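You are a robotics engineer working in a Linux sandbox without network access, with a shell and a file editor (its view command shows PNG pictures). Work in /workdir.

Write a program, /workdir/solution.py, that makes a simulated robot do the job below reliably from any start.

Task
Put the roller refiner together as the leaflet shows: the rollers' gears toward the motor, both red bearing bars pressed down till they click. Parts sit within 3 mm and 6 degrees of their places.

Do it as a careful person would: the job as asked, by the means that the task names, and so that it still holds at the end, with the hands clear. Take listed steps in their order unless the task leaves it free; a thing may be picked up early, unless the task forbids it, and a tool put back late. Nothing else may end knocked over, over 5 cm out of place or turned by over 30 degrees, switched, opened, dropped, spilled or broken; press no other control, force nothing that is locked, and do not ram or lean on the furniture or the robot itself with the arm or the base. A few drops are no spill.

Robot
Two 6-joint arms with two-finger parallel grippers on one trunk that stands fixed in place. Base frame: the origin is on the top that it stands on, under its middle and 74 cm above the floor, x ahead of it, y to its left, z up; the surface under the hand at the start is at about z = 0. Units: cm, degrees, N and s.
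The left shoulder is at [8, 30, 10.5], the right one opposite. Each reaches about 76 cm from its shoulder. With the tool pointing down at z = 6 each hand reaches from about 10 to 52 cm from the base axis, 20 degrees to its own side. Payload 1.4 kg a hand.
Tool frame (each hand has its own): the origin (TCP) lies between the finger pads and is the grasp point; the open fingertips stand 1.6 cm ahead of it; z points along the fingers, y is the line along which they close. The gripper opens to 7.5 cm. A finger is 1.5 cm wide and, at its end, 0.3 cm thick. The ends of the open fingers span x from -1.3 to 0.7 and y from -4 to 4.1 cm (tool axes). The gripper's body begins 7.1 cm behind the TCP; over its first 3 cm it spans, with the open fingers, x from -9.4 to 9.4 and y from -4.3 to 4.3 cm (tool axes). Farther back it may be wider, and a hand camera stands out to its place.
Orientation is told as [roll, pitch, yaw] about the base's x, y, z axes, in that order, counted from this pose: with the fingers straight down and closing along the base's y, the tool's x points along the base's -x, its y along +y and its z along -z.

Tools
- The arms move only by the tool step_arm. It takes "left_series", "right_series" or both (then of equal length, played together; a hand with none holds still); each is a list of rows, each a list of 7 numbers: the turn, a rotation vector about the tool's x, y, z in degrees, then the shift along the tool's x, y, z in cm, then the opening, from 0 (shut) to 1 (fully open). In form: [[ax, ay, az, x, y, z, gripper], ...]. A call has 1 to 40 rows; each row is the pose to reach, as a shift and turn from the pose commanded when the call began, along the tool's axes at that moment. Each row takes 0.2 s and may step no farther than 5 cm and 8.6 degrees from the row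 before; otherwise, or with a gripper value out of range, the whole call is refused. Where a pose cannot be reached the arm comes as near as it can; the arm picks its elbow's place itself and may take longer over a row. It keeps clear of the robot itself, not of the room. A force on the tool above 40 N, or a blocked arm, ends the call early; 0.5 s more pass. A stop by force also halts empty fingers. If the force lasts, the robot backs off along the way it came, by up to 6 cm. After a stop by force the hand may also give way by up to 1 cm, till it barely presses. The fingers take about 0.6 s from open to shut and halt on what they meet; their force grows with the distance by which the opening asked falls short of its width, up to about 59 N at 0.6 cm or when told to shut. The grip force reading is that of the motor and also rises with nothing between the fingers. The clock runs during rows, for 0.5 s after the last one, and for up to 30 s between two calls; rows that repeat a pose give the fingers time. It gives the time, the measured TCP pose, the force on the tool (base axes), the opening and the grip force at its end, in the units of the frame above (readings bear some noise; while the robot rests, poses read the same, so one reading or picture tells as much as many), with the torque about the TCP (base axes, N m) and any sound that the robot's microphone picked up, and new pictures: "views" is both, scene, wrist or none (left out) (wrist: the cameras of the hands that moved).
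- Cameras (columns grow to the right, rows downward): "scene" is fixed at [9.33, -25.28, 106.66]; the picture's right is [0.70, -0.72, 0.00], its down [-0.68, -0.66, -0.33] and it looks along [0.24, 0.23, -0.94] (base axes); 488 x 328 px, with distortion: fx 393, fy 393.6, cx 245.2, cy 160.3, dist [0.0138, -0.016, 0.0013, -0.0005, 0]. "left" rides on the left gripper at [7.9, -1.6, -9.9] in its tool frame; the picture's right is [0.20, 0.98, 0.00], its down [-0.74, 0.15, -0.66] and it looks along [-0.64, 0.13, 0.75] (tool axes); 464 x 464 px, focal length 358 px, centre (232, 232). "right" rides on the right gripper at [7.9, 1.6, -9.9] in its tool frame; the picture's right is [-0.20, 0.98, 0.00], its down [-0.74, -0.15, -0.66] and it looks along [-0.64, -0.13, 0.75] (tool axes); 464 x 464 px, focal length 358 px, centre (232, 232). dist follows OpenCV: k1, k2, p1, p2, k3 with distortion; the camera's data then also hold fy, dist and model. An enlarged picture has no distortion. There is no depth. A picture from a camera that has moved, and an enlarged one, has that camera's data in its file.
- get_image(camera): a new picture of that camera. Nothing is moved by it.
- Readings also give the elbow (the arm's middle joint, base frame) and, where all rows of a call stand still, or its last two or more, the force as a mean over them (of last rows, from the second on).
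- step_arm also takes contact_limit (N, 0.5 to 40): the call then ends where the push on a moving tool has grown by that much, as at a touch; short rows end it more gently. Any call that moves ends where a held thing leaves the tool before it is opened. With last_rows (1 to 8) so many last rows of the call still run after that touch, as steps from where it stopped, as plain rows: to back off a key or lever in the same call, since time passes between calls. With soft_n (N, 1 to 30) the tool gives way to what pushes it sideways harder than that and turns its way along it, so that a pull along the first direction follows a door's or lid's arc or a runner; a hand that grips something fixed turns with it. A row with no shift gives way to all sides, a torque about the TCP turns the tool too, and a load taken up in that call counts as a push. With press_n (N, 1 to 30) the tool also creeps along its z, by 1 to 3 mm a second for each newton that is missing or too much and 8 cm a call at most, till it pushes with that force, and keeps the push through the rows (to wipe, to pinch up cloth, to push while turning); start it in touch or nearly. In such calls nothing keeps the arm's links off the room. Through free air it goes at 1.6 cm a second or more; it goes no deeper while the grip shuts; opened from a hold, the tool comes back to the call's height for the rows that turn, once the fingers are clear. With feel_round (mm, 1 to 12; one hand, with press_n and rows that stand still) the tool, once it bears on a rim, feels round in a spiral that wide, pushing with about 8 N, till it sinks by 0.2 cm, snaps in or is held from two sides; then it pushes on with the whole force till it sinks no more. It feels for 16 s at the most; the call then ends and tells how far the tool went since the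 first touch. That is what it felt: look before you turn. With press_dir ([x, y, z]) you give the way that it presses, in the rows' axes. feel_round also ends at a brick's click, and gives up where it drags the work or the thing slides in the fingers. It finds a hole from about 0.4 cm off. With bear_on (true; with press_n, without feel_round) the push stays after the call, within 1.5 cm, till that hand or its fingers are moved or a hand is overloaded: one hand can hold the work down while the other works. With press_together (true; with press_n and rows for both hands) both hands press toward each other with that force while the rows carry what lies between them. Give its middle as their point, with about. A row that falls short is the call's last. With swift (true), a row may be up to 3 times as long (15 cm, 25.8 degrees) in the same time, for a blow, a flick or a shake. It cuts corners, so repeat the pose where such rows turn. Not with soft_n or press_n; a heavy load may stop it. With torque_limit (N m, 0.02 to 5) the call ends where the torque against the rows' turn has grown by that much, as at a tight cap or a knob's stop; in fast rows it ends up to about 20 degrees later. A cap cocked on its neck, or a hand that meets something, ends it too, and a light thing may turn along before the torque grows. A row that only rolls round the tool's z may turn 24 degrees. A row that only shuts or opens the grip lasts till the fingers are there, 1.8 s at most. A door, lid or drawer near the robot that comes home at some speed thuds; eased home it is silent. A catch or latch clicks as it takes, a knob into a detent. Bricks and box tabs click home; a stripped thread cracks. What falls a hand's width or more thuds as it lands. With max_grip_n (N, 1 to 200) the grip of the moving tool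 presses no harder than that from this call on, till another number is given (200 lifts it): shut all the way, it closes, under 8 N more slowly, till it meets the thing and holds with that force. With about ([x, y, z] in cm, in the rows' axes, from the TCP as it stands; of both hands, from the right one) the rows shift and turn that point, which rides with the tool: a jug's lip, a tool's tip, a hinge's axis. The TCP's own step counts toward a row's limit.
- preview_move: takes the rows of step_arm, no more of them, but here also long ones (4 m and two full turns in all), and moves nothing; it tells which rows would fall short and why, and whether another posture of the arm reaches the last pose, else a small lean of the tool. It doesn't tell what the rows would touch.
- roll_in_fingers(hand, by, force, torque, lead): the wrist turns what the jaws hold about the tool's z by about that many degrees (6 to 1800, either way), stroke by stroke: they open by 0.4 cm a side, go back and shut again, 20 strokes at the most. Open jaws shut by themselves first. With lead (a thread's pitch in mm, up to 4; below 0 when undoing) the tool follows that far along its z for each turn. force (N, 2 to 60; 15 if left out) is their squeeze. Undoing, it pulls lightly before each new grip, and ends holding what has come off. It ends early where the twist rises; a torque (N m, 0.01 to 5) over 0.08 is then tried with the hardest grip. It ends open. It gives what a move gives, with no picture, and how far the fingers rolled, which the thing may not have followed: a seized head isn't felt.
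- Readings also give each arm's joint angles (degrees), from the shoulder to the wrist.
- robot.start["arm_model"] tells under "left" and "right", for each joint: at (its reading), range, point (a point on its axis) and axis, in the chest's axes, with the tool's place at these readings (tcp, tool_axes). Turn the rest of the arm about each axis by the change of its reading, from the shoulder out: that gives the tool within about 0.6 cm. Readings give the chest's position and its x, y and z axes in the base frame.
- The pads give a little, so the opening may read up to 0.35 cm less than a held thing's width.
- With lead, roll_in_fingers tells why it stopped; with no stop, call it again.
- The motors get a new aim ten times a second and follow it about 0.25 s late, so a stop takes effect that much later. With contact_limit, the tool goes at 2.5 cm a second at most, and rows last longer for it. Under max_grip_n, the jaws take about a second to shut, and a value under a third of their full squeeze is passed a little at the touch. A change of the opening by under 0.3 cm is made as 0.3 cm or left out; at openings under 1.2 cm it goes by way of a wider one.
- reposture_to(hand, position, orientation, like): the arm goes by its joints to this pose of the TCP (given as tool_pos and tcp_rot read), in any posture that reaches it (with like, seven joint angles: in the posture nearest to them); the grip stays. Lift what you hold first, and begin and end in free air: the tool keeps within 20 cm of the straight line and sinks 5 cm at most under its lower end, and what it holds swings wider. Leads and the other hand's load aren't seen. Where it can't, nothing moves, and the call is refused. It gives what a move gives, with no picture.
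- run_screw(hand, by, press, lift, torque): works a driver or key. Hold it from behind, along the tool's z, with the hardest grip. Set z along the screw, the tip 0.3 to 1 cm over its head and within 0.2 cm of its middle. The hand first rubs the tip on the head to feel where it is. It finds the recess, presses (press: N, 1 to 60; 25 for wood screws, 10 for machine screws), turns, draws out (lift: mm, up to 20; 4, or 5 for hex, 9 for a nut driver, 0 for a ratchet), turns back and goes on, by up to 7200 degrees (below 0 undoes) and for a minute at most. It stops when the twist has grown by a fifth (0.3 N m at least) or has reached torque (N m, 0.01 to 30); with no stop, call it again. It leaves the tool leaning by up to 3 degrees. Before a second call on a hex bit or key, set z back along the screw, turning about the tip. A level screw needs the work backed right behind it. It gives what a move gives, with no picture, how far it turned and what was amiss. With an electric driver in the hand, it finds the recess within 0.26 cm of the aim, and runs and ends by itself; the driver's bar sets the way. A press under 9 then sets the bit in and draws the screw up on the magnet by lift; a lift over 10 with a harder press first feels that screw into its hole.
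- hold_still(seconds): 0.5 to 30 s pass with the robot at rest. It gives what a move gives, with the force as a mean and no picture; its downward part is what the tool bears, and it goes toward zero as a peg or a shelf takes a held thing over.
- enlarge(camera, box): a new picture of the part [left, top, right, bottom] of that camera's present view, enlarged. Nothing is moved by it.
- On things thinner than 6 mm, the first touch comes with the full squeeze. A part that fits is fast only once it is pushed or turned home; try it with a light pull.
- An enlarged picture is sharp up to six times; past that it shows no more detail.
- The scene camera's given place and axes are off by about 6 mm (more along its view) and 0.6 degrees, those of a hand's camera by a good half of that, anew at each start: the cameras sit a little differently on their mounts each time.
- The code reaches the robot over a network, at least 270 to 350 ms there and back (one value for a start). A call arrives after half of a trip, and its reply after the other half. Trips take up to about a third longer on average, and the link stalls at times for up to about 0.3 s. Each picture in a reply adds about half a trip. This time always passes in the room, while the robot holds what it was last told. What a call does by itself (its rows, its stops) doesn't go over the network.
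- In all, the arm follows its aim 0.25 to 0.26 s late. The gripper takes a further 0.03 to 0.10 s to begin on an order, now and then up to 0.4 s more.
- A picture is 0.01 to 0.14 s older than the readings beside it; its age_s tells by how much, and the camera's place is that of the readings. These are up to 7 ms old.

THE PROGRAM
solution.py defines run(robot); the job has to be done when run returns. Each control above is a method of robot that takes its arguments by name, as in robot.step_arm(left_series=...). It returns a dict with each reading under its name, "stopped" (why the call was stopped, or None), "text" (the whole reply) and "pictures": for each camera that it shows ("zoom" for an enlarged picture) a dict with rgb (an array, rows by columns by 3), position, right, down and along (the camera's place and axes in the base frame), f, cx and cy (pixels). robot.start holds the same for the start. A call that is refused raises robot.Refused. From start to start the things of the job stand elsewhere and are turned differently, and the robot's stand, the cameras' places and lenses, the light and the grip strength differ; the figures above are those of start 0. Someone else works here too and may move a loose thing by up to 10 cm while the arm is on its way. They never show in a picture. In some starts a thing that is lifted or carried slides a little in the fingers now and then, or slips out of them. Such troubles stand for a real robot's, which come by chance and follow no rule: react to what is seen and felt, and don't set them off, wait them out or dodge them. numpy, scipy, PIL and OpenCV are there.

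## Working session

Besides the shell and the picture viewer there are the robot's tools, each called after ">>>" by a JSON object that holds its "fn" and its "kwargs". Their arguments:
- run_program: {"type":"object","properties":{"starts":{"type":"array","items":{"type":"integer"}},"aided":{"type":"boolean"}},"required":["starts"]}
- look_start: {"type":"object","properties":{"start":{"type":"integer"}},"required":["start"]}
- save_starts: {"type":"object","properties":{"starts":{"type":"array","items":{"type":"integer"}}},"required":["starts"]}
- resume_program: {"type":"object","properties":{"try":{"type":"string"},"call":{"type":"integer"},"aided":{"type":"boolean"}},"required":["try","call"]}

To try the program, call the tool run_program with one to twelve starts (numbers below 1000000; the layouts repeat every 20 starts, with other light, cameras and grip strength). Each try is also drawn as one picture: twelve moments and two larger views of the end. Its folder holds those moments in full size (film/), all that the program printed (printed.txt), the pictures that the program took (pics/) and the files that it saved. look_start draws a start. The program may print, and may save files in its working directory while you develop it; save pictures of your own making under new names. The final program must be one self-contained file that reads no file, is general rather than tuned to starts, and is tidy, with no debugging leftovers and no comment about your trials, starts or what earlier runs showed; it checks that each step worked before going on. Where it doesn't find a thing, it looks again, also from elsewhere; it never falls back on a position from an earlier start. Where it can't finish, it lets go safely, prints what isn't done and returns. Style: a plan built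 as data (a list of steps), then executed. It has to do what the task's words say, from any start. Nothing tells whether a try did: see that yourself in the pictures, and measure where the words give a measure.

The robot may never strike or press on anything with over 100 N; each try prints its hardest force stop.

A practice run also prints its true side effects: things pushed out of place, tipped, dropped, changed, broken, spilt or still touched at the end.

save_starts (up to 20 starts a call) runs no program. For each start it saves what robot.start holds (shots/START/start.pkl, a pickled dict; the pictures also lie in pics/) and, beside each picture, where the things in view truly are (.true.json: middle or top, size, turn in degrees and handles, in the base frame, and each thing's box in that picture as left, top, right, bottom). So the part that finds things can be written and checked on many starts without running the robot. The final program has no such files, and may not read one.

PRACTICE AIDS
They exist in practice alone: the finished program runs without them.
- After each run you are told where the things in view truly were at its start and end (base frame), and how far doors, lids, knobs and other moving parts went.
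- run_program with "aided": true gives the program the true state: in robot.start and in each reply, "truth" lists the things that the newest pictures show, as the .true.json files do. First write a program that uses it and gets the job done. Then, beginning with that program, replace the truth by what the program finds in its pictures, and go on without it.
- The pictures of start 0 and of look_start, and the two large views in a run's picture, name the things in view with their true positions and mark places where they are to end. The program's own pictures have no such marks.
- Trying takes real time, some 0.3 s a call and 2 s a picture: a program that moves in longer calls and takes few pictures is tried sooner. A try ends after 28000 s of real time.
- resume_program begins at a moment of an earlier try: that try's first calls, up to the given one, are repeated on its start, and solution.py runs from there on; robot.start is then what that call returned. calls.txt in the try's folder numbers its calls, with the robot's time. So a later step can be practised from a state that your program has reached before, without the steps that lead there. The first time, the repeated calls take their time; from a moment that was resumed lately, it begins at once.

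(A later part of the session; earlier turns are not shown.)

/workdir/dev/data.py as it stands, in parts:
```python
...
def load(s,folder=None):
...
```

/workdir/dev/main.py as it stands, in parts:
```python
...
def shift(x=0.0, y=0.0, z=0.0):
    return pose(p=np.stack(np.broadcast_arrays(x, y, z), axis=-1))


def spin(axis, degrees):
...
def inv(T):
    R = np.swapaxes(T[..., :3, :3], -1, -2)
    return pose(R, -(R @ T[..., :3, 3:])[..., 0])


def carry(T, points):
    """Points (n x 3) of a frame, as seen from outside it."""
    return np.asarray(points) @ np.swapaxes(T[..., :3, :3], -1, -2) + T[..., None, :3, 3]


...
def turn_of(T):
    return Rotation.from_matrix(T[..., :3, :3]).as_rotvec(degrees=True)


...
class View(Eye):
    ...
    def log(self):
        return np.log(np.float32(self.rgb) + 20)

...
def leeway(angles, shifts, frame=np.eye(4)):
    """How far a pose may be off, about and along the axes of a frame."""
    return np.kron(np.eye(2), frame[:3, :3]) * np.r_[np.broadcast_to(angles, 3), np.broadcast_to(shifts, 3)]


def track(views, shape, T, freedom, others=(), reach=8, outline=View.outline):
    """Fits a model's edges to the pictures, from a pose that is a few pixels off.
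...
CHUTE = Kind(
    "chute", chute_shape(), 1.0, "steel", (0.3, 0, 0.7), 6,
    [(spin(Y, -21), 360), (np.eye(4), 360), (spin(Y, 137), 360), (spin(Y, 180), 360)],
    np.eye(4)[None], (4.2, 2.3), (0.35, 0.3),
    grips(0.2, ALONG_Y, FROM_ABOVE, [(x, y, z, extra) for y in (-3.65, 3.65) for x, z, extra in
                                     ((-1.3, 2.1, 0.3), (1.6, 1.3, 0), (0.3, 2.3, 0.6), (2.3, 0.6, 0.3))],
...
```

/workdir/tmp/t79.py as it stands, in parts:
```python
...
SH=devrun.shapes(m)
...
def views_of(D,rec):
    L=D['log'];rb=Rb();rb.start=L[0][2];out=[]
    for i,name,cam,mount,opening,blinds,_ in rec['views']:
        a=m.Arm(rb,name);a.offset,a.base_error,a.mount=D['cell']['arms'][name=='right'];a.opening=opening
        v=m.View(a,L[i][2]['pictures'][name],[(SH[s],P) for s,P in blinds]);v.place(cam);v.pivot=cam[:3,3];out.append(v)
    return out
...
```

```bash
cd /workdir && cat dev/devrun.py; ./tr 031_start315 "chute" 200 | head -60
```

```text
"""dev instrumentation: runs main with a trace (trace.txt) and records of the fits (log.pkl)"""
import sys,time,traceback,functools,builtins,pickle
import numpy as np, wrap
np.set_printoptions(precision=2,suppress=True,linewidth=220)
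def shapes(m):
    d={k:v for k,v in vars(m).items() if isinstance(v,m.Shape)};d.update({k:v.shape for k,v in vars(m).items() if isinstance(v,m.Kind)});d={'POLE':m.BODY,'MOUNTS':m.BODY,**d};d['F-1']=m.FINGERS[-1];d['F1']=m.FINGERS[1];return d
def run(robot,m,body=None):
    r=wrap.Logger(robot);tr=open('trace.txt','w');recs=[];N={id(v):k for k,v in shapes(m).items()};state={'depth':0}
    def say(*a):builtins.print(f'[{len(r.log)-1}]',*a,file=tr,flush=True)
    def both(*a):builtins.print(*a);say('##',*a)
    m.print=both
    pic=m.Cell.picture
    def picture(c,arm):
        v=pic(c,arm);v.index=len(r.log)-1;state['cell']=c;return v
    m.Cell.picture=picture
    track=m.track;last=[]
    def track2(views,shape,T,freedom,others=(),reach=8,**k):
        f=track(views,shape,T,freedom,others,reach,**k);last.append((f,views,shape,T,others));return f
    m.track=track2
    def rec(tag,f,views,shape,T,others):
        recs.append(dict(tag=tag,views=[(v.index,v.arm.name,v.camera,v.arm.mount,v.opening,[(N[id(s)],P) for s,P in v.blinds],None) for v in views],shape=N[id(shape)],guess=T,pose=f.pose,score=f.score,worth=f.worth,others=[(N[id(s)],P) for s,P in others]))
        cam=views[0].camera if views else np.eye(4);d=m.carry(f.pose,[shape.middle])[0]-m.carry(T,[shape.middle])[0]
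        say(f'   fit#{len(recs)-1} {tag} {N[id(shape)]} score {f.score:.2f}/{f.weakest:.2f} worth {f.worth:.1f} moved',d,m.turn_of(f.pose@m.inv(T)).round(1))
    def fitted(name):
        g=getattr(m,name)
        def h(*a,**k):
            top=state['depth']==0;state['depth']+=1
            if top:last.clear()
            out=None
            try:out=g(*a,**k);return out
            finally:
                state['depth']-=1
                if top and last:
                    same=[x for x in last if x[0] is out] or [max(last,key=lambda x:x[0].worth)];b=same[0];rec(name,b[0],b[1],b[2],last[0][3],b[4])
        setattr(m,name,h)
    for n in('sight_refiner','sight_part','refit','gauge','recognise','sight'):fitted(n)
    def mover(name):
        g=getattr(m.Arm,name)
        def h(a,T,*x,**k):
            d0=m.apart(a.tool(),T)[0];top=not state.get('in');state['in']=True;n0=len(r.log)
            try:g(a,T,*x,**k)
            finally:
                if top:state['in']=False;say(f'  {a.name[0]} {name}{len(r.log)-n0} {d0:.2f} to',T[:3,3],'err',a.tool()[:3,3]-T[:3,3],f'{m.apart(a.tool(),T)[1]:.2f}deg F',a.force.round(),*(['sag',a.sag] if name=='settle' else []))
        setattr(m.Arm,name,h)
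    mover('approach');mover('settle')
    NAMES={'roller':'refiner roller','bar':'bearing bar','hopper':'feed hopper','pan':'drip pan','chute':'take-off chute'}
    def truth_of(kind,p):
        c=state['cell'];L=r.log[-1][2].get('truth',[])
        R=state['R']=[t for t in L if t['name']=='roller refiner'] or state.get('R');P=[t for t in L if t['name']==NAMES[kind.name]]
        if not R or not P:return ''
        Tr=m.shift(*R[0]['centre'][:2])@m.spin(2,R[0]['yaw']+90)@m.shift(-3.1,.6,.9);f=lambda t:m.carry(m.inv(Tr),[t['centre']])[0]
        t=min(P,key=lambda t:m.norm(f(t)-p));return f"true {f(t)} yaw {t['yaw']-R[0]['yaw']:.0f} tilt {t['tilt']}"
    g0=m.gauge
    def gauge(c,part,views,T,*x):
        f=g0(c,part,views,T,*x);P=m.inv(c.refiner)@f.pose;p=m.carry(P,[part.kind.shape.middle])[0]
        say('      at',p,f'yaw {np.degrees(np.arctan2(P[1,0],P[0,0])):.1f} up',np.degrees(P[2,:2]).round(1),truth_of(part.kind,p));return f
    m.gauge=gauge
    g1=m.refit;KIND={id(v.shape):v for v in vars(m).values() if isinstance(v,m.Kind)}
    def refit(views,shape,*a):
        top=state['depth']==0;f=g1(views,shape,*a)
        if top:
            P=m.inv(state['cell'].refiner)@f.pose;p=m.carry(P,[shape.middle])[0];h=m.carry(m.inv(views[0].tool)@f.pose,[shape.middle])[0]
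            say('      at',p,f'yaw {np.degrees(np.arctan2(P[1,0],P[0,0])):.1f} up',np.degrees(P[2,:2]).round(1),truth_of(KIND[id(shape)],p),'inhand',h)
        return f
    m.refit=refit
    def traced(obj,name,fmt):
        g=getattr(obj,name)
        def h(*a,**k):
            t=time.process_time();out=g(*a,**k);say(name,fmt(out,*a),f'{time.process_time()-t:.1f}s');return out
        setattr(obj,name,h)
    traced(m.Cell,'travel',lambda o,c,a,q:f'{a.name} to {a.tool(q)[:3,3]} qerr {a.q-q}')
    traced(m.Cell,'watch',lambda o,c,a,*x:f'{len(o)} camera {(c.other(a).tool()@c.other(a).mount)[:3,3]-c.refiner[:3,3]} own {(a.tool()@a.mount)[:3,3]-c.refiner[:3,3]}')
    traced(m.Arm,'set_jaws',lambda o,a,w:f'{a.name} {w:.2f} -> {a.opening:.2f}')
    traced(m,'plan_pick',lambda o,*a:f'{o.cost:.1f} {o.arm.name} g{(o.part.kind.grips+o.part.kind.more_grips).index(o.grip)} open {o.site.stance(o.arm,o.grip).opening:.1f} part {o.part.pose[:3,3]}' if o.arm else 'none')
    traced(m.Arm,'push',lambda o,a,f:f'{a.name} {f} clicks {a.clicks} at {a.tool()[:3,3]} lean {np.degrees(np.arccos(-a.tool()[2,2])):.0f}')
    traced(m,'sits',lambda o,c,p,*a:f'{p.kind.name} {o}')
    traced(m,'spot',lambda o,c,p,*a:f'{p.kind.name} {o is not None and o[:3,3]}')
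    traced(m,'set_down',lambda o,*a:'')
    traced(m,'hand_over',lambda o,c,g,me:f'{g.name} cost {me.cost:.1f}')
    try:(body or m.run)(r)
    except Exception:both(traceback.format_exc())
    finally:
        c=state.get('cell')
        r.save(recs=recs,cell=c and dict(refiner=c.refiner,leaflet=(N[id(c.leaflet[0])],c.leaflet[1]),arms=[(a.offset,a.base_error,a.mount) for a in c.arms]))
[79] spot chute [33.41 -34.24 2.35] 34.7s
[79] ## Step: set the pan between the walls
[79] plan_pick 6.6 right g6 open 2.5 part [20.37 23.18 1.19] 1.0s
[80] travel right to [17.61 14.72 10.47] qerr [-0.13 -0.85 0.54 0.03 -0.31 0.43] 0.1s
[81] fit#48 part PAN s 0.36/0.16 w 8.6 moved [0.61 0.06 -0.04] [0.1 -3.1 0.2]
[83] r settle2 5.55 to [19.63 14.77 5.7] err [-0.04 -0.03 0.03] 0.08deg F [-1. -3. -1.] sag [-0.02 0.11 -0.13 0.02 0.05 0.02]
[84] fit#49 part PAN s 0.31/0.21 w 9.7 moved [0.06 -0.01 0.12] [0.2 0.6 0.]
[86] r settle2 0.17 to [19.74 14.74 5.8] err [0.05 0.06 0.09] 0.15deg F [-0. 0. 0.] sag [-0. -0.03 0.28 -0.2 0.01 0.18]
[87] r approach1 2.66 to [20.68 14.77 3.38] err [0.04 0.01 0.09] 0.32deg F [-1. -0. 1.]
[88] set_jaws right 0.00 -> 0.25 0.0s
[89] fit#50 refit PAN s 0.32/0.21 w 7.2 moved [0.11 -0.1 -0.08] [0.3 0.2 0.1]
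[89] at [-4.14 24.7 1.22] yaw -89.9 up [-1.2 0.9] true [-4.7 24.5 0.8] yaw 0 tilt 0 inhand [0.14 8.35 1.61]
[90] r approach1 6.40 to [20.67 14.82 9.87] err [0.02 -0.06 0.02] 0.19deg F [-1. -7. -4.]
[91] fit#51 refit PAN s 0.41/0.22 w 10.1 moved [0.01 -0.01 -0.05] [0. 0.1 0.4]
[91] at [-4.1 24.63 7.63] yaw -89.6 up [-1.2 0.8] true [-4.7 24.6 7.2] yaw 0 tilt 0 inhand [0.15 8.34 1.66]
[92] travel right to [24.77 -9.81 14.94] qerr [0.04 0.43 -0.05 0. -0. 0.19] 0.2s
[94] r settle2 0.17 to [24.77 -9.81 14.94] err [-0.09 -0. -0.13] 0.14deg F [1. 0. 0.] sag [-0.07 0.07 -0.06 -0.01 0.12 0.14]
[95] travel left to [21.33 9.31 20.01] qerr [0.18 0.18 -0.41 -0.04 0.32 -0.15] 0.0s
[95] watch 1 camera [0.59 15.72 29.5] own [-12.01 -6.49 20.67] 1.6s
[97] fit#52 sight REFINER s 0.38/0.34 w 9.8 moved [0.22 -0.05 0.23] [0. -0.4 0.1]
[97] fit#53 sight REFINER s 0.31/0.14 w 7.9 moved [-0.06 -0.23 0.18] [-0.1 0.1 -0.3]
[97] fit#54 gauge PAN s 0.38/0.34 w 13.2 moved [-0.41 0.1 0.03] [-0.5 1.5 -0.4]
[97] at [-0.51 0.1 12.29] yaw -90.4 up [0.4 -1.6] true [-0.5 0.1 12.4] yaw -1 tilt 2
[97] fit#55 gauge PAN s 0.38/0.34 w 13.0 moved [-0.01 -0. 0.01] [0. 0. -0.]
[97] at [-0.51 0.1 12.3] yaw -90.4 up [0.4 -1.7] true [-0.5 0.1 12.4] yaw -1 tilt 2
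[99] r settle2 0.54 to [25.21 -9.92 14.84] err [-0.05 -0.02 -0.01] 0.10deg F [0. 0. -1.] sag [-0.14 0.17 -0.17 -0.01 0.06 -0.01]
[101] fit#56 sight REFINER s 0.42/0.38 w 9.5 moved [0.16 -0.05 -0.05] [-0.2 1. 0.1]
[101] fit#57 sight REFINER s 0.29/0.17 w 6.9 moved [-0.07 -0.23 0.19] [-0.1 0.1 -0.3]
[101] fit#58 gauge PAN s 0.37/0.33 w 12.8 moved [0. -0.07 0.02] [0.1 -1.2 0.]
[101] at [-0.04 -0.09 12.4] yaw -90.1 up [-0.1 1.3] true [0. -0.1 12.4] yaw 0 tilt 1
[102] r approach1 1.00 to [25.24 -9.85 13.84] err [0.08 -0.08 0.02] 0.20deg F [-0. -0. 0.]
[103] r approach1 1.02 to [25.24 -9.85 12.84] err [0.12 0.02 0.07] 0.21deg F [0. 1. -1.]
[104] r approach1 1.07 to [25.24 -9.85 11.84] err [0.06 0.01 0.05] 0.17deg F [0. 1. 0.]
[106] fit#59 sight REFINER s 0.43/0.34 w 15.4 moved [0.23 -0.02 0.05] [-0.1 0.3 -0.]
[106] fit#60 sight REFINER s 0.32/0.16 w 9.7 moved [-0.04 -0.22 0.16] [-0.2 0.2 -0.2]
[106] fit#61 gauge PAN s 0.38/0.32 w 13.5 moved [-0.03 0.02 0.07] [-0.4 0.4 -0.1]
[106] at [0.06 0.03 9.53] yaw -90.2 up [0.4 -0.3] true [0.1 0. 9.5] yaw 0 tilt 1
[107] r approach1 1.24 to [25.27 -9.88 10.65] err [0.1 0.12 0.21] 0.26deg F [2. 4. 0.]
[108] r approach1 1.27 to [25.27 -9.88 9.6] err [0.11 0.15 -0.05] 0.14deg F [-1. 0. 1.]
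[109] r approach1 1.02 to [25.27 -9.88 8.55] err [0.1 0.09 -0.04] 0.14deg F [-1. 1. 1.]
[110] r approach1 1.02 to [25.27 -9.88 7.5] err [0.11 0.12 -0.02] 0.10deg F [-0. 0. -0.]
[111] r approach1 1.05 to [25.27 -9.88 6.45] err [0.09 0.09 0.01] 0.07deg F [-0. -1. -0.]
[112] r approach1 1.07 to [25.27 -9.88 5.4] err [0.07 0.13 0.03] 0.06deg F [-0. 0. -0.]
[114] fit#62 sight REFINER s 0.33/0.17 w 14.7 moved [0.17 0.02 0.04] [0.2 0.4 -0.1]
[114] fit#63 sight REFINER s 0.36/0.22 w 14.5 moved [-0.03 -0.23 0.14] [-0.1 0. -0.2]
[114] fit#64 gauge PAN s 0.27/0.21 w 6.4 moved [0.04 -0.08 -0.] [-0.1 -0.3 0.2]
[114] at [0.1 0.04 3.13] yaw -89.8 up [0. 0.3] true [0.1 0.1 3.1] yaw 0 tilt 0
[114] fit#65 gauge PAN s 0.27/0.20 w 6.1 moved [0. -0.02 -0.01] [-0.1 -0.1 0.]
[114] at [0.1 0.02 3.12] yaw -89.8 up [0.1 0.4] true [0.1 0.1 3.1] yaw 0 tilt 0
[117] r settle3 0.13 to [25.22 -9.8 5.4] err [0.05 0.02 -0.02] 0.13deg F [0. -0. -4.] sag [0.02 -0.09 0.04 -0.03 0.12 0.17]
[118] r approach1 0.63 to [25.22 -9.8 4.75] err [0.05 -0.04 0.01] 0.17deg F [-0. 0. 0.]
[119] r approach1 0.66 to [25.22 -9.8 4.1] err [0.08 0.11 0.41] 0.41deg F [0. -0. 4.]
[121] fit#66 sight REFINER s 0.28/0.11 w 11.4 moved [0.1 0.1 0.03] [0.1 0.5 0.]
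[121] fit#67 sight REFINER s 0.32/0.17 w 12.3 moved [-0.04 -0.19 0.14] [-0.1 0.1 -0.1]
[121] fit#68 gauge PAN s 0.20/0.14 w 3.5 moved [0.11 -0.1 -0.01] [0.1 -0.5 -0.2]
[121] at [0.2 0.02 2.23] yaw -90.2 up [-0.3 0.8] true [0.2 0.1 2.2] yaw 0 tilt 0
[121] fit#69 gauge PAN s 0.21/0.18 w 4.0 moved [-0.04 0.09 0.28] [-0.5 5.4 -0.1]
[121] at [0.16 0.11 2.51] yaw -90.3 up [0.2 -4.6] true [0.2 0.1 2.2] yaw 0 tilt 0
[122] r approach1 0.90 to [25.22 -9.8 5.4] err [0.03 -0.12 0.04] 0.12deg F [-1. -1. -4.]
[124] fit#70 sight REFINER s 0.30/0.14 w 13.2 moved [0.24 0.04 0.12] [0.2 0.4 -0.2]
```

```bash
cd /workdir && grep -n -i "chute" runs/031_start315/trace.txt | cut -c1-170 | head -70
```

```text
83:[74]    fit#37 recognise CHUTE score 0.21/0.19 worth 0.0 moved [ 0.23 -2.16 -0.39] [163.    9.5  -2.1]
84:[74]    fit#38 recognise CHUTE score 0.14/0.01 worth 1.0 moved [ 0.44 -2.86  1.98] [119.9 118.6   6.6]
85:[74]    fit#39 recognise CHUTE score 0.37/0.26 worth 8.6 moved [ 0.15 -0.26  1.92] [18.1 -0.8  2. ]
86:[74]    fit#40 recognise CHUTE score 0.15/0.03 worth 0.7 moved [0.26 1.16 0.22] [  -7.8 -177.   -17. ]
87:[74]    fit#41 recognise CHUTE score 0.11/0.01 worth 0.4 moved [-0.19 -2.72  2.19] [154.3  28.3   7.9]
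88:[74]    fit#42 recognise CHUTE score 0.16/0.12 worth 2.2 moved [ 0.3  -0.58 -0.45] [  3.4  17.3 176.3]
89:[74]    fit#43 recognise CHUTE score 0.13/0.04 worth 1.3 moved [-3.66 -1.47 -0.59] [ -8.8  15.1 -83.3]
90:[74]    fit#44 recognise CHUTE score 0.17/0.03 worth 1.2 moved [-0.69  0.54  1.34] [  40.4 -167.4   19.2]
91:[74]    fit#45 recognise CHUTE score 0.12/0.02 worth 0.5 moved [ 2.15 -2.98  0.54] [-71.7 158.2  25.9]
92:[74]    fit#46 recognise CHUTE score 0.10/0.06 worth 0.1 moved [ 2.53 -4.94  1.34] [ 33.5 147.6 -24.2]
96:[79]    fit#47 recognise CHUTE score 0.30/0.19 worth 11.2 moved [-1.07 -0.88  0.51] [ -4.2 -32.4 175.7]
97:[79] spot chute [ 33.41 -34.24   2.35] 34.7s
178:[135] ## Step: lay a roller into the slots on the chute's side
557:[464] ## Step: set the chute on the low pins
561:[467]    fit#210 sight_part CHUTE score 0.28/0.19 worth 6.1 moved [-0.19  0.5   0.18] [3.9 0.3 0. ]
563:[470]    fit#211 sight_part CHUTE score 0.27/0.22 worth 8.6 moved [ 0.04  0.06 -0.02] [ 0.4 -0.1 -0.1]
567:[475]    fit#212 refit CHUTE score 0.27/0.24 worth 6.3 moved [ 0.02 -0.07 -0.02] [-0.1  0.3  0.2]
570:[477]    fit#213 refit CHUTE score 0.34/0.30 worth 8.3 moved [-0.05 -0.38  0.4 ] [-4.1 -0.1 -1.4]
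578:[483]    fit#216 gauge CHUTE score 0.22/0.14 worth 5.8 moved [-0.05  0.05 -0.08] [-0.6 -0.7  0.1]
580:[483]    fit#217 gauge CHUTE score 0.22/0.13 worth 5.6 moved [-0.02 -0.01 -0.02] [-0.2 -0.1  0.1]
589:[491]    fit#220 gauge CHUTE score 0.24/0.16 worth 6.6 moved [ 0.1  -0.   -0.02] [-0.2 -0.1  0.2]
597:[500]    fit#223 gauge CHUTE score 0.22/0.15 worth 5.7 moved [-0.01 -0.01  0.2 ] [ 1.7 -0.  -0.2]
604:[509]    fit#226 gauge CHUTE score 0.24/0.13 worth 6.2 moved [ 0.    0.04 -0.01] [0.4 0.7 0.1]
611:[514]    fit#229 gauge CHUTE score 0.22/0.13 worth 5.5 moved [ 0.04 -0.05 -0.09] [-3.4  0.6  0.3]
616:[517]    fit#232 gauge CHUTE score 0.20/0.13 worth 4.6 moved [-0.11  0.11 -0.11] [0.  0.6 0.3]
618:[517]    fit#233 gauge CHUTE score 0.25/0.13 worth 6.9 moved [ 0.04 -0.11  0.11] [ 3.6 -1.2 -0.1]
625:[525]    fit#236 gauge CHUTE score 0.21/0.12 worth 4.8 moved [0.09 0.04 0.14] [-1.6  0.2 -0.1]
627:[525]    fit#237 gauge CHUTE score 0.21/0.10 worth 4.8 moved [-0.    0.    0.02] [-0.4  0.2 -0. ]
632:[528]    fit#240 gauge CHUTE score 0.25/0.14 worth 6.8 moved [-0.08 -0.04 -0.13] [ 1.7 -0.2 -0.2]
639:[538]    fit#243 gauge CHUTE score 0.25/0.16 worth 6.8 moved [ 0.02 -0.07  0.21] [-0.3  1.1  0.5]
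644:[541]    fit#246 gauge CHUTE score 0.23/0.14 worth 5.9 moved [ 0.    0.04 -0.1 ] [-0.2 -0.2 -0.5]
651:[551]    fit#249 gauge CHUTE score 0.25/0.14 worth 6.6 moved [ 0.05 -0.17  0.17] [0.4 1.3 1. ]
656:[554]    fit#252 gauge CHUTE score 0.24/0.12 worth 6.4 moved [-0.02  0.1  -0.24] [-0.4 -2.2 -0.9]
663:[563]    fit#255 gauge CHUTE score 0.27/0.17 worth 7.8 moved [ 0.06 -0.04  0.15] [0.5 0.9 0.1]
668:[566]    fit#258 gauge CHUTE score 0.26/0.15 worth 7.2 moved [ 0.    0.08 -0.06] [-0.2 -0.2 -0. ]
673:[572]    fit#261 gauge CHUTE score 0.26/0.15 worth 7.4 moved [-0.    0.01 -0.01] [-0.2 -0.5 -0.3]
680:[577]    fit#264 gauge CHUTE score 0.26/0.17 worth 7.2 moved [0.02 0.04 0.09] [-1.3  0.6  0.8]
683:[578] ##   setback: the chute doesn't go in
693:[591]    fit#267 gauge CHUTE score 0.30/0.23 worth 9.6 moved [ 0.07 -0.   -0.04] [ 0.8 -2.4 -0.8]
695:[591]    fit#268 gauge CHUTE score 0.30/0.23 worth 9.5 moved [-0. -0. -0.] [ 0. -0. -0.]
703:[597]    fit#271 gauge CHUTE score 0.24/0.15 worth 6.6 moved [-0.09  0.03 -0.23] [-2.7  1.1  0.1]
705:[597]    fit#272 gauge CHUTE score 0.24/0.15 worth 6.6 moved [-0.  0.  0.] [-0. -0. -0.]
713:[608]    fit#275 gauge CHUTE score 0.25/0.18 worth 7.2 moved [ 0.07 -0.07 -0.08] [ 0.  -0.3  0.1]
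715:[608]    fit#276 gauge CHUTE score 0.25/0.18 worth 7.2 moved [ 0.01 -0.   -0.01] [-0.  -0.1  0. ]
722:[613]    fit#279 gauge CHUTE score 0.24/0.17 worth 6.6 moved [ 0.03 -0.04 -0.01] [ 0.1  0.1 -0.1]
724:[613]    fit#280 gauge CHUTE score 0.24/0.17 worth 6.5 moved [ 0. -0. -0.] [ 0.  0. -0.]
732:[620]    fit#283 gauge CHUTE score 0.26/0.18 worth 7.3 moved [-0.04 -0.02  0.01] [0.3 0.2 0.1]
734:[620]    fit#284 gauge CHUTE score 0.26/0.19 worth 7.3 moved [-0. -0.  0.] [0. 0. 0.]
742:[630]    fit#287 gauge CHUTE score 0.27/0.19 worth 7.9 moved [-0.07  0.06  0.31] [ 3.  -1.1  0.2]
749:[638]    fit#290 gauge CHUTE score 0.26/0.14 worth 7.3 moved [-0.01  0.03 -0.04] [ 0.2  1.1 -0.7]
751:[638]    fit#291 gauge CHUTE score 0.25/0.14 worth 7.1 moved [0. 0. 0.] [0.  0.  0.1]
757:[646] ##   setback: the chute doesn't go in
766:[658]    fit#294 gauge CHUTE score 0.23/0.17 worth 6.5 moved [-0.01  0.14  0.07] [-1.7  0.2  0. ]
768:[658]    fit#295 gauge CHUTE score 0.23/0.16 worth 6.4 moved [-0.    0.    0.01] [-0.  0. -0.]
777:[667]    fit#298 gauge CHUTE score 0.20/0.13 worth 4.8 moved [ 0.12 -0.04 -0.19] [-1.   0.1  0. ]
779:[667]    fit#299 gauge CHUTE score 0.22/0.13 worth 5.9 moved [ 0.   -0.03  0.24] [ 2.7 -1.   0.2]
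787:[678]    fit#302 gauge CHUTE score 0.25/0.14 worth 6.9 moved [-0.06 -0.08  0.27] [ 2.9 -0.2 -0.1]
794:[684]    fit#305 gauge CHUTE score 0.25/0.15 worth 7.2 moved [ 0.06 -0.04 -0.17] [-0.3  0.5  0.2]
802:[695]    fit#308 gauge CHUTE score 0.23/0.12 worth 6.4 moved [-0.04 -0.04 -0.12] [ 0.7  0.1 -0.2]
810:[704]    fit#311 gauge CHUTE score 0.23/0.12 worth 6.4 moved [-0.05  0.02  0.05] [ 0.3  0.  -0.2]
817:[710]    fit#314 gauge CHUTE score 0.21/0.11 worth 4.9 moved [0.   0.19 0.2 ] [0.6 0.3 0.1]
819:[710]    fit#315 gauge CHUTE score 0.23/0.16 worth 5.8 moved [0.12 0.02 0.39] [ 2.4 -0.5  0.3]
824:[715]    fit#318 gauge CHUTE score 0.27/0.15 worth 7.7 moved [-0.1  -0.06 -0.33] [-1.9  0.1 -0.4]
832:[723]    fit#321 gauge CHUTE score 0.25/0.12 worth 6.8 moved [ 0.07 -0.18 -0.02] [-1.   1.5  0.2]
837:[726]    fit#324 gauge CHUTE score 0.27/0.19 worth 7.7 moved [-0.06 -0.09 -0.03] [ 2.7 -1.   0.2]
844:[739]    fit#325 refit CHUTE score 0.26/0.17 worth 5.6 moved [-0.06  0.05 -0.02] [ 0.5 -2.2 -0.4]
850:[743] ##   setback: the chute needs a new grip
854:[750]    fit#326 sight_part CHUTE score 0.15/0.04 worth 1.7 moved [-0.41 -0.   -0.91] [2.3 2.1 4.6]
855:[750] ##   setback: the chute isn't where it was
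861:[763]    fit#327 recognise CHUTE score 0.35/0.29 worth 15.6 moved [ 0.32 -0.22 -0.55] [  0.1 -11.   -0.7]
```

```bash
cd /workdir && cat dev/src/65_survey.py
```

```text
# ---------------------------------------------------------- finding things

def survey(cell):
    """Calibrates the cameras and arms on the refiner, and finds the leaflet and the parts."""
    cell.refiner = None
    for arm in cell.arms:
        arm.resync(arm.solve(shift(z=2) @ arm.tool()))
        cell.park(arm)
    views = cell.scan(work_area(), 2)
    guesses = find_board(views)
    target = np.mean([carry(T, [REFINER.middle])[0] for T in guesses], axis=0)
    close = [view for arm in cell.arms[::-1] for view in cell.look_at(arm, target, (24, 36), 5)]
    views += close
    for arm in cell.arms:
        calibrate_mount(arm, [view for view in views if view.arm is arm])
    for reach in (70, 20):
        for view in close:
            view.update()
        fits, guess = max((([sight_refiner(view, T, reach) for view in close], T) for T in guesses),
                          key=lambda entry: sum(fit.score for fit in entry[0]))
        sightings = [(view, inv(view.camera) @ fit.pose) for view, fit in zip(close, fits) if fit.score > 0.25]
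        if min(sum(view.arm is arm for view, _ in sightings) for arm in cell.arms) < 3:
            raise Setback("the refiner isn't seen well")
        guesses = [calibrate(cell.arms, sightings, guess)]
    for view in views:
        view.update()
    cell.refiner, foot = guesses[0], find_leaflet(views, guesses[0])
    cell.leaflet = (BACKDROP, cell.refiner @ shift(x=18.5)) if foot is None else (LEAFLET, foot)
    cell.parts = [Part(kind) for kind in (ROLLER, ROLLER, ROLLER, BAR, BAR, HOPPER, PAN, CHUTE)]
    for part in cell.parts:
        part.pose = spot(cell, part, views)


def nearest_first(cell, point):
    return cell.arms if point[Y] > 0 else cell.arms[::-1]


def places_for(cell, part, views):
    """Where a part may lie, each with the height that it would rest at: as it last did, on the table, on top."""
    kind, others = part.kind, cell.scenery(part)[2:]
    if part.last is not None:
        yield carry(part.last, [kind.patch])[0], carry(part.last, kind.shape.corners)[:, Z].min()
    table = grid((-14, cell.refiner[X, 3] + 25), (-72, 54), 0.5, 3.5 if kind is ROLLER else 1.8)
    on_top = grid(*(cell.refiner[:2, 3:] + (-16, 16)), 0.5, WALL_TOP + 2)
    for area, floor, count in ((table, 0.7, 8), (on_top, WALL_TOP + 0.7, 2)):
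        for place in itertools.islice(patches(kind, views, area, others), count):
            yield place, floor


def spot(cell, part, views):
    """The pose of a part, or None. Where the views leave a doubt, a closer look decides."""
    kind, others, doubtful = part.kind, cell.scenery(part), []
    for place, floor in places_for(cell, part, views):
        fit = recognise(kind, place, floor, views, others)
        if fit.worth > SURE:
            return fit.pose
        if fit.worth > FAINT / 2:
            doubtful.append((fit, floor))
    for fit, floor in sorted(doubtful, key=lambda entry: -entry[0].worth)[:3]:
        place = carry(fit.pose, [kind.patch])[0]
        close = next(filter(None, (cell.look_at(arm, place, (22, 30), 2) for arm in nearest_first(cell, place))), [])
        fit = recognise(kind, place, floor, views + close, others)
        if fit.worth > LIKELY:
            return fit.pose
    return None


def find(cell, part):
    """Looks for a lost part round where it last was, and then everywhere."""
    area = work_area(rear=-10)
    near = [] if part.last is None else [area[norm(area[:, :2] - part.last[:2, 3], axis=1) < 15]]
    for points in near + [area]:
        if part.pose is None and len(points):
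            part.pose = spot(cell, part, cell.scan(points, 2))


def lose(part, T):
    part.pose, part.seat, part.last = None, None, T


def sight_part(views, part, T, others):
    """The fit of a part that the last of some close views should show about at a pose.

    Its turn is known better in the other hand than where it lies.
    """
    doubt = 0.6 if part.pose is None else 2
    turns = pose(p=T[:3, 3]) @ spin(Z, doubt * np.array([0, -2.5, 2.5])) @ pose(T[:3, :3])
    fit = sight(views[-1], part.kind.shape, turns, 30, leeway(doubt, 0.3), others)
    if len(views) > 1:
        both = max((track(views, part.kind.shape, guess, leeway(doubt, 0.3), others) for guess in (T, fit.pose)),
                   key=lambda fit: fit.worth)
        return both if both.score > 0.7 * fit.score else fit
    return fit


def centred(hold, aligned):
    """A hold, in line with one in which the pads have pulled the part into their middle."""
    off = inv(aligned) @ hold
    return aligned @ shift(off[X, 3], 0, off[Z, 3]) @ spin(Y, turn_of(off)[Y])


def pinched(view, shape, T):
    """From 0 to 1: how well both pads of the view's hand touch a part at a pose."""
    pads = box([0], (-view.opening / 2, view.opening / 2), np.linspace(-1, TIP, 10))
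    gap = shape.distance(carry(inv(T) @ view.tool, pads)).reshape(2, -1).min(1).max()
    return np.clip(2 - gap / 0.4, 0.1, 1)


def refit(views, shape, guesses, others, hold=None):
    """Fits a part near the first guess; a looser fit counts only where the views clearly favour it.

    With a hold, the first view's hand has the part, which is the less likely the farther it has slid.
    A thick part stays in line with the pads, so one view alone only tells how it has slid and swung.
    """
    tool, turns, shifts = views[0].tool, 1, 1
    if hold is not None and len(views) == 1 and views[0].opening > 0.8:
        guesses = [tool @ inv(centred(inv(T) @ tool, hold)) for T in guesses]
        turns, shifts = np.array([(0.15, 1, 0.15), (1, 0.15, 1)])
    near = track(views, shape, guesses[0], leeway(0.8 * turns, 0.12 * shifts, tool), others, 6)
    loose = [track(views, shape, T, leeway(2.5 * turns, 0.35 * shifts, tool), others, 14) for T in guesses]
    for fit in [near] + loose:
        if hold is not None and fit.seen:
            T = fit.seen[views[0]]
            slide = norm(carry(tool @ inv(hold), shape.corners) - carry(T, shape.corners), axis=1)
            fit.credit = pinched(views[0], shape, T) / (1 + 0.15 * slide.mean() ** 2)
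    far = max(loose, key=lambda fit: fit.worth)
    return far if far.worth > near.worth + 0.5 else near


def slid(views, shape, hold, others):
    """The poses that best suit a part, had it slid between the pads of the first view's hand."""
    pad = shift(z=TIP - PAD)
    x, z, pitch = box(np.linspace(-1.4, 1.4, 5), np.linspace(-0.7, 2.1, 5), np.arange(-24, 25, 4)).T
    poses = views[0].tool @ pad @ spin(Y, pitch) @ shift(x, 0, z) @ inv(hold @ pad)
    return search(views, shape, [T for T in poses if pinched(views[0], shape, T) > 0.5], 12, others, 4)


def seat_error(kind, T, seat):
    """How far a pose is beside and off the height of a seat, and the angle to the nearest alike pose."""
    error = np.subtract(*carry(np.array([T, seat]), [kind.shape.middle])[:, 0])
    return np.array([norm(error[:2]), abs(error[Z]), apart(seat @ kind.alike, T)[1].min()])


def is_in(kind, T, seat):
    return (seat_error(kind, T, seat) < (*kind.play, 4.5)).all()


def anchored(cell, views):
    """The views, with their cameras placed by the refiner as surely as they show it."""
    views, loads = list(views), [load for arm in cell.arms for load in arm.solids()[4:]]
    for view in views:
        view.give, view.pivot = leeway(0.5, 0.25), carry(cell.refiner, [REFINER.middle])[0]
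        fit = sight(view, REFINER, [cell.refiner], 14, view.give, cell.lying() + loads)
        if fit.worth > LIKELY:
            view.place(cell.refiner @ inv(fit.pose) @ view.camera)
            view.give = np.linalg.cholesky(fit.doubt @ fit.doubt.T + leeway(0.05, 0.025) ** 2)
    return views


def gauge(cell, part, views, guesses, hold=None):
    """The fit of a part on or over the refiner. Depth is unsure, so poses along each view are tried too."""
    fit, others = Fit(guesses[0]), cell.scenery(part)
    for view in views[:2] + views[:1]:
        ray = unit(guesses[-1][:3, 3] - view.camera[:3, 3])
        guesses = guesses + [shift(*depth * ray) @ guesses[-1] for depth in (-0.5, 0.5)]
        fit, before = refit(views, part.kind.shape, guesses, others, hold), fit
        if fit.worth < before.worth + 0.3:
            break
        guesses = [fit.pose]
    return best_echo(part.kind, max(fit, before, key=lambda fit: fit.worth), views, others)


def sits(cell, part, seat, eyes=()):
    """Whether a part that lies about at a seat is in it. Where there is a doubt, more views decide."""
    goal, views = cell.refiner @ seat, anchored(cell, map(cell.picture, eyes))
    middle = carry(goal, [part.kind.shape.middle])[0]
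    for arm in [None] + nearest_first(cell, middle):
        if arm:
            views += anchored(cell, cell.look_at(arm, middle, (20, 28), 2))
        fit = gauge(cell, part, views, [part.pose])
        if len(views) > 1 and fit.worth > FAINT and is_in(part.kind, fit.pose, goal):
            part.pose, part.seat = goal, seat
            return True
    lose(part, goal)
    if fit.worth > LIKELY:
        part.pose = fit.pose
    return False
```

```bash
cd /workdir && cat > tmp/t80.py <<'E'
import pickle,numpy as np,main as m
from t79 import *
np.set_printoptions(precision=2,suppress=True,linewidth=200)
D=pickle.load(open('runs/031_start315/log.pkl','rb'))
R=D['recs']
a,b=R[39],R[47]
for r in(a,b):print(r['tag'],r['worth'],[v[0] for v in r['views']]);print(r['pose'])
E=m.inv(b['pose'])@a['pose'];print(E,m.turn_of(E))
# geometric near symmetries of the chute
sh=m.CHUTE.shape
P=sh.points
from scipy.optimize import minimize
from scipy.spatial import cKDTree
t=cKDTree(P)
def cost(T):return np.mean(np.minimum(t.query(m.carry(T,P))[0],0.4))
out=[]
for base,name in((np.eye(4),'I'),(m.spin(2,180),'Z')):
  for p in range(-180,180,15):
    def f(x):
        T=m.shift(*sh.middle)@m.shift(x[0],0,x[1])@base@m.spin(1,x[2]*20)@m.shift(*-sh.middle);return T
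    o=minimize(lambda x:cost(f(x)),[0,0,p/20],method='Nelder-Mead',options=dict(initial_simplex=np.array([0,0,p/20])+np.vstack([np.zeros(3),np.eye(3)*.4])))
    T=f(o.x);out.append((round(o.fun,3),name,round(o.x[2]*20,1),T[:3,3].round(2).tolist()))
for o in sorted(out)[:20]:print(o)
E
PYTHONPATH=tmp ./py tmp/t80.py; cat py
```

```text
#!/bin/bash
cd /workdir; python3 dev/build.py; PYTHONPATH=$PYTHONPATH:/workdir/dev OMP_NUM_THREADS=1 OPENBLAS_NUM_THREADS=1 exec python3 "$@"Traceback (most recent call last):
  File "/workdir/tmp/t80.py", line 1, in <module>
    import pickle,numpy as np,main as m
  File "/workdir/dev/main.py", line 15, in <module>
    import cv2
ModuleNotFoundError: No module named 'cv2'
```

```bash
cd /workdir && echo $PYTHONPATH; ./py tmp/t80.py
```

```text
recognise 8.578495720405368 [6, 8, 18, 25]
[[ -0.     1.     0.02  33.31]
 [ -1.    -0.     0.02 -33.96]
 [  0.02  -0.02   1.     2.65]
 [  0.     0.     0.     1.  ]]
recognise 11.195158521118822 [77, 6, 8, 18]
[[  0.    -1.    -0.01  33.41]
 [  0.75   0.01  -0.66 -34.24]
 [  0.66  -0.     0.75   2.35]
 [  0.     0.     0.     1.  ]]
[[-0.74 -0.01  0.68  0.41]
 [-0.01 -1.   -0.02  0.1 ]
 [ 0.68 -0.02  0.74  0.04]
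 [ 0.    0.    0.    1.  ]] [ 65.29  -1.62 167.67]
(np.float64(0.0), 'I', np.float64(0.0), [-0.0, 0.0, 0.0])
(np.float64(0.0), 'I', np.float64(0.0), [-0.0, 0.0, -0.0])
(np.float64(0.0), 'I', np.float64(0.0), [-0.0, 0.0, 0.0])
(np.float64(0.0), 'I', np.float64(0.0), [0.0, 0.0, 0.0])
(np.float64(0.0), 'I', np.float64(0.0), [-0.0, 0.0, 0.0])
(np.float64(0.0), 'I', np.float64(-0.0), [0.0, 0.0, 0.0])
(np.float64(0.0), 'I', np.float64(-0.0), [0.0, 0.0, 0.0])
(np.float64(0.164), 'Z', np.float64(-43.6), [-0.18, 0.0, 0.07])
(np.float64(0.164), 'Z', np.float64(-43.2), [-0.32, 0.0, 0.13])
(np.float64(0.164), 'Z', np.float64(-43.2), [-0.32, 0.0, 0.13])
(np.float64(0.164), 'Z', np.float64(-43.2), [-0.32, 0.0, 0.13])
(np.float64(0.164), 'Z', np.float64(-43.2), [-0.32, 0.0, 0.13])
(np.float64(0.171), 'Z', np.float64(-41.3), [-0.33, 0.0, 0.13])
(np.float64(0.206), 'Z', np.float64(-0.0), [-0.0, -0.0, -0.0])
(np.float64(0.206), 'Z', np.float64(-0.0), [-0.0, -0.0, 0.0])
(np.float64(0.206), 'Z', np.float64(-0.0), [-0.0, -0.0, 0.0])
(np.float64(0.206), 'Z', np.float64(-0.0), [-0.0, -0.0, 0.0])
(np.float64(0.22), 'Z', np.float64(-180.0), [0.0, 0.0, 1.2])
(np.float64(0.22), 'Z', np.float64(-180.0), [0.0, 0.0, 1.2])
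(np.float64(0.22), 'Z', np.float64(-180.0), [0.0, 0.0, 1.2])
```

```bash
cd /workdir && cat > tmp/t81.py <<'E'
import pickle,glob,numpy as np,main as m
from t79 import *
np.set_printoptions(precision=2,suppress=True,linewidth=200)
flip=m.spin(2,180)@m.spin(1,-43)
ECH=[m.shift(0.35,0,-0.1)@flip,m.shift(-0.3,0,0.1)@flip]
stats={}
for f in sorted(glob.glob('runs/031_start*/log.pkl')):
    D=pickle.load(open(f,'rb'));n=0
    for k,rec in enumerate(D['recs']):
        if rec['shape']!='CHUTE' or rec['worth']<4:continue
        if rec['tag']=='gauge':
            n+=1
            if n%3:continue
        V=views_of(D,rec);O=[(SH[s],P) for s,P in rec['others']]
        w=[m.track(V,m.CHUTE.shape,rec['pose']@d,m.leeway(0.8,0.15),O).worth for d in[np.eye(4)]+ECH]
        w2=[m.track(V,m.CHUTE.shape,rec['pose']@d,m.leeway(2,0.3),O).worth for d in[np.eye(4)]+ECH]
        bad=f[14:17]=='315' and 47<=k<=326 and (k==47 or k>=210)
        if bad:print(k,rec['tag'],np.array(w),np.array(w2))
        stats.setdefault((bad,rec['tag']),[]).append([w[1]/max(w[0],1),w[2]/max(w[0],1),w2[1]/max(w2[0],1),w2[2]/max(w2[0],1)])
for key,v in sorted(stats.items()):print(key,len(v));print(np.percentile(v,[0,10,50,90,97,100],axis=0).T)
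E
time ./py tmp/t81.py
```

```text
47 recognise [11.23 15.08 14.97] [11.17 15.   14.91]
210 sight_part [6.14 9.37 2.43] [6.18 9.3  2.22]
211 sight_part [ 8.8  16.88  1.04] [ 8.82 17.01  5.9 ]
212 refit [ 6.46 12.48  2.69] [ 6.55 13.12  4.04]
213 refit [ 8.8  13.47  2.86] [ 8.76 13.96  2.68]
220 gauge [ 5.82 13.35  4.38] [ 5.94 13.31  5.69]
229 gauge [ 5.2  14.88  5.79] [ 4.86 15.36  6.96]
236 gauge [ 3.75 14.85  4.63] [ 4.36 14.94  4.73]
243 gauge [ 6.81 16.05  5.66] [ 6.83 16.1   5.97]
252 gauge [ 6.74 14.45  2.4 ] [ 6.78 14.71  0.04]
261 gauge [ 7.38 16.41 11.97] [ 7.36 16.45 13.27]
268 gauge [ 6.92 16.67  7.17] [ 7.33 16.82  5.83]
275 gauge [ 6.78 15.22  1.93] [ 5.78 15.49  1.78]
280 gauge [ 6.13 14.37  2.57] [ 5.75 14.58  2.29]
287 gauge [ 5.02 15.69  5.53] [ 5.72 15.59  5.62]
294 gauge [ 6.18 14.05  3.4 ] [ 6.17 14.11  3.39]
299 gauge [ 5.72 15.11  4.37] [ 5.87 15.15  4.72]
308 gauge [ 5.89 11.72  2.97] [ 5.2  13.65  3.36]
315 gauge [ 5.56 12.21  4.08] [ 4.4  15.28  2.02]
324 gauge [ 7.44 16.19  7.88] [ 7.21 16.33  8.13]
325 refit [ 6.16 11.41  1.36] [ 5.68 13.17  0.77]
(False, 'gauge') 21
[[ 0.2   0.26  0.35  0.49  0.51  0.52]
 [-0.    0.03  0.21  0.4   0.42  0.43]
 [ 0.14  0.27  0.36  0.52  0.55  0.57]
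 [-0.1   0.    0.3   0.41  0.41  0.42]]
(False, 'recognise') 15
[[0.46 0.49 0.61 0.97 1.33 1.5 ]
 [0.26 0.33 0.52 0.78 0.96 1.08]
 [0.47 0.49 0.62 1.21 1.56 1.6 ]
 [0.32 0.39 0.59 1.21 1.54 1.59]]
(False, 'refit') 18
[[-0.04  0.09  0.28  0.44  0.46  0.46]
 [ 0.04  0.06  0.15  0.39  0.47  0.49]
 [ 0.15  0.26  0.37  0.5   0.63  0.68]
 [ 0.06  0.1   0.22  0.48  0.51  0.53]]
(False, 'sight_part') 18
[[ 0.05  0.35  0.48  0.6   0.65  0.68]
 [-0.19  0.13  0.26  0.39  0.6   0.69]
 [ 0.05  0.31  0.46  0.61  0.7   0.74]
 [ 0.08  0.18  0.28  0.54  0.63  0.68]]
(True, 'gauge') 15
[[1.99 2.16 2.29 3.02 3.61 3.96]
 [0.29 0.38 0.76 1.19 1.46 1.62]
 [2.17 2.24 2.54 3.32 3.45 3.47]
 [0.01 0.34 0.8  1.31 1.65 1.8 ]]
(True, 'recognise') 1
[[1.34 1.34 1.34 1.34 1.34 1.34]
 [1.33 1.33 1.33 1.33 1.33 1.33]
 [1.34 1.34 1.34 1.34 1.34 1.34]
 [1.33 1.33 1.33 1.33 1.33 1.33]]
(True, 'refit') 3
[[1.53 1.6  1.85 1.91 1.93 1.93]
 [0.22 0.24 0.33 0.4  0.41 0.42]
 [1.59 1.67 2.   2.26 2.3  2.32]
 [0.14 0.17 0.31 0.56 0.6  0.62]]
(True, 'sight_part') 2
[[1.53 1.57 1.72 1.88 1.91 1.92]
 [0.12 0.15 0.26 0.37 0.39 0.4 ]
 [1.5  1.55 1.72 1.89 1.92 1.93]
 [0.36 0.39 0.51 0.64 0.66 0.67]]
real	0m39.658s
user	0m38.347s
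sys	0m0.781s
```

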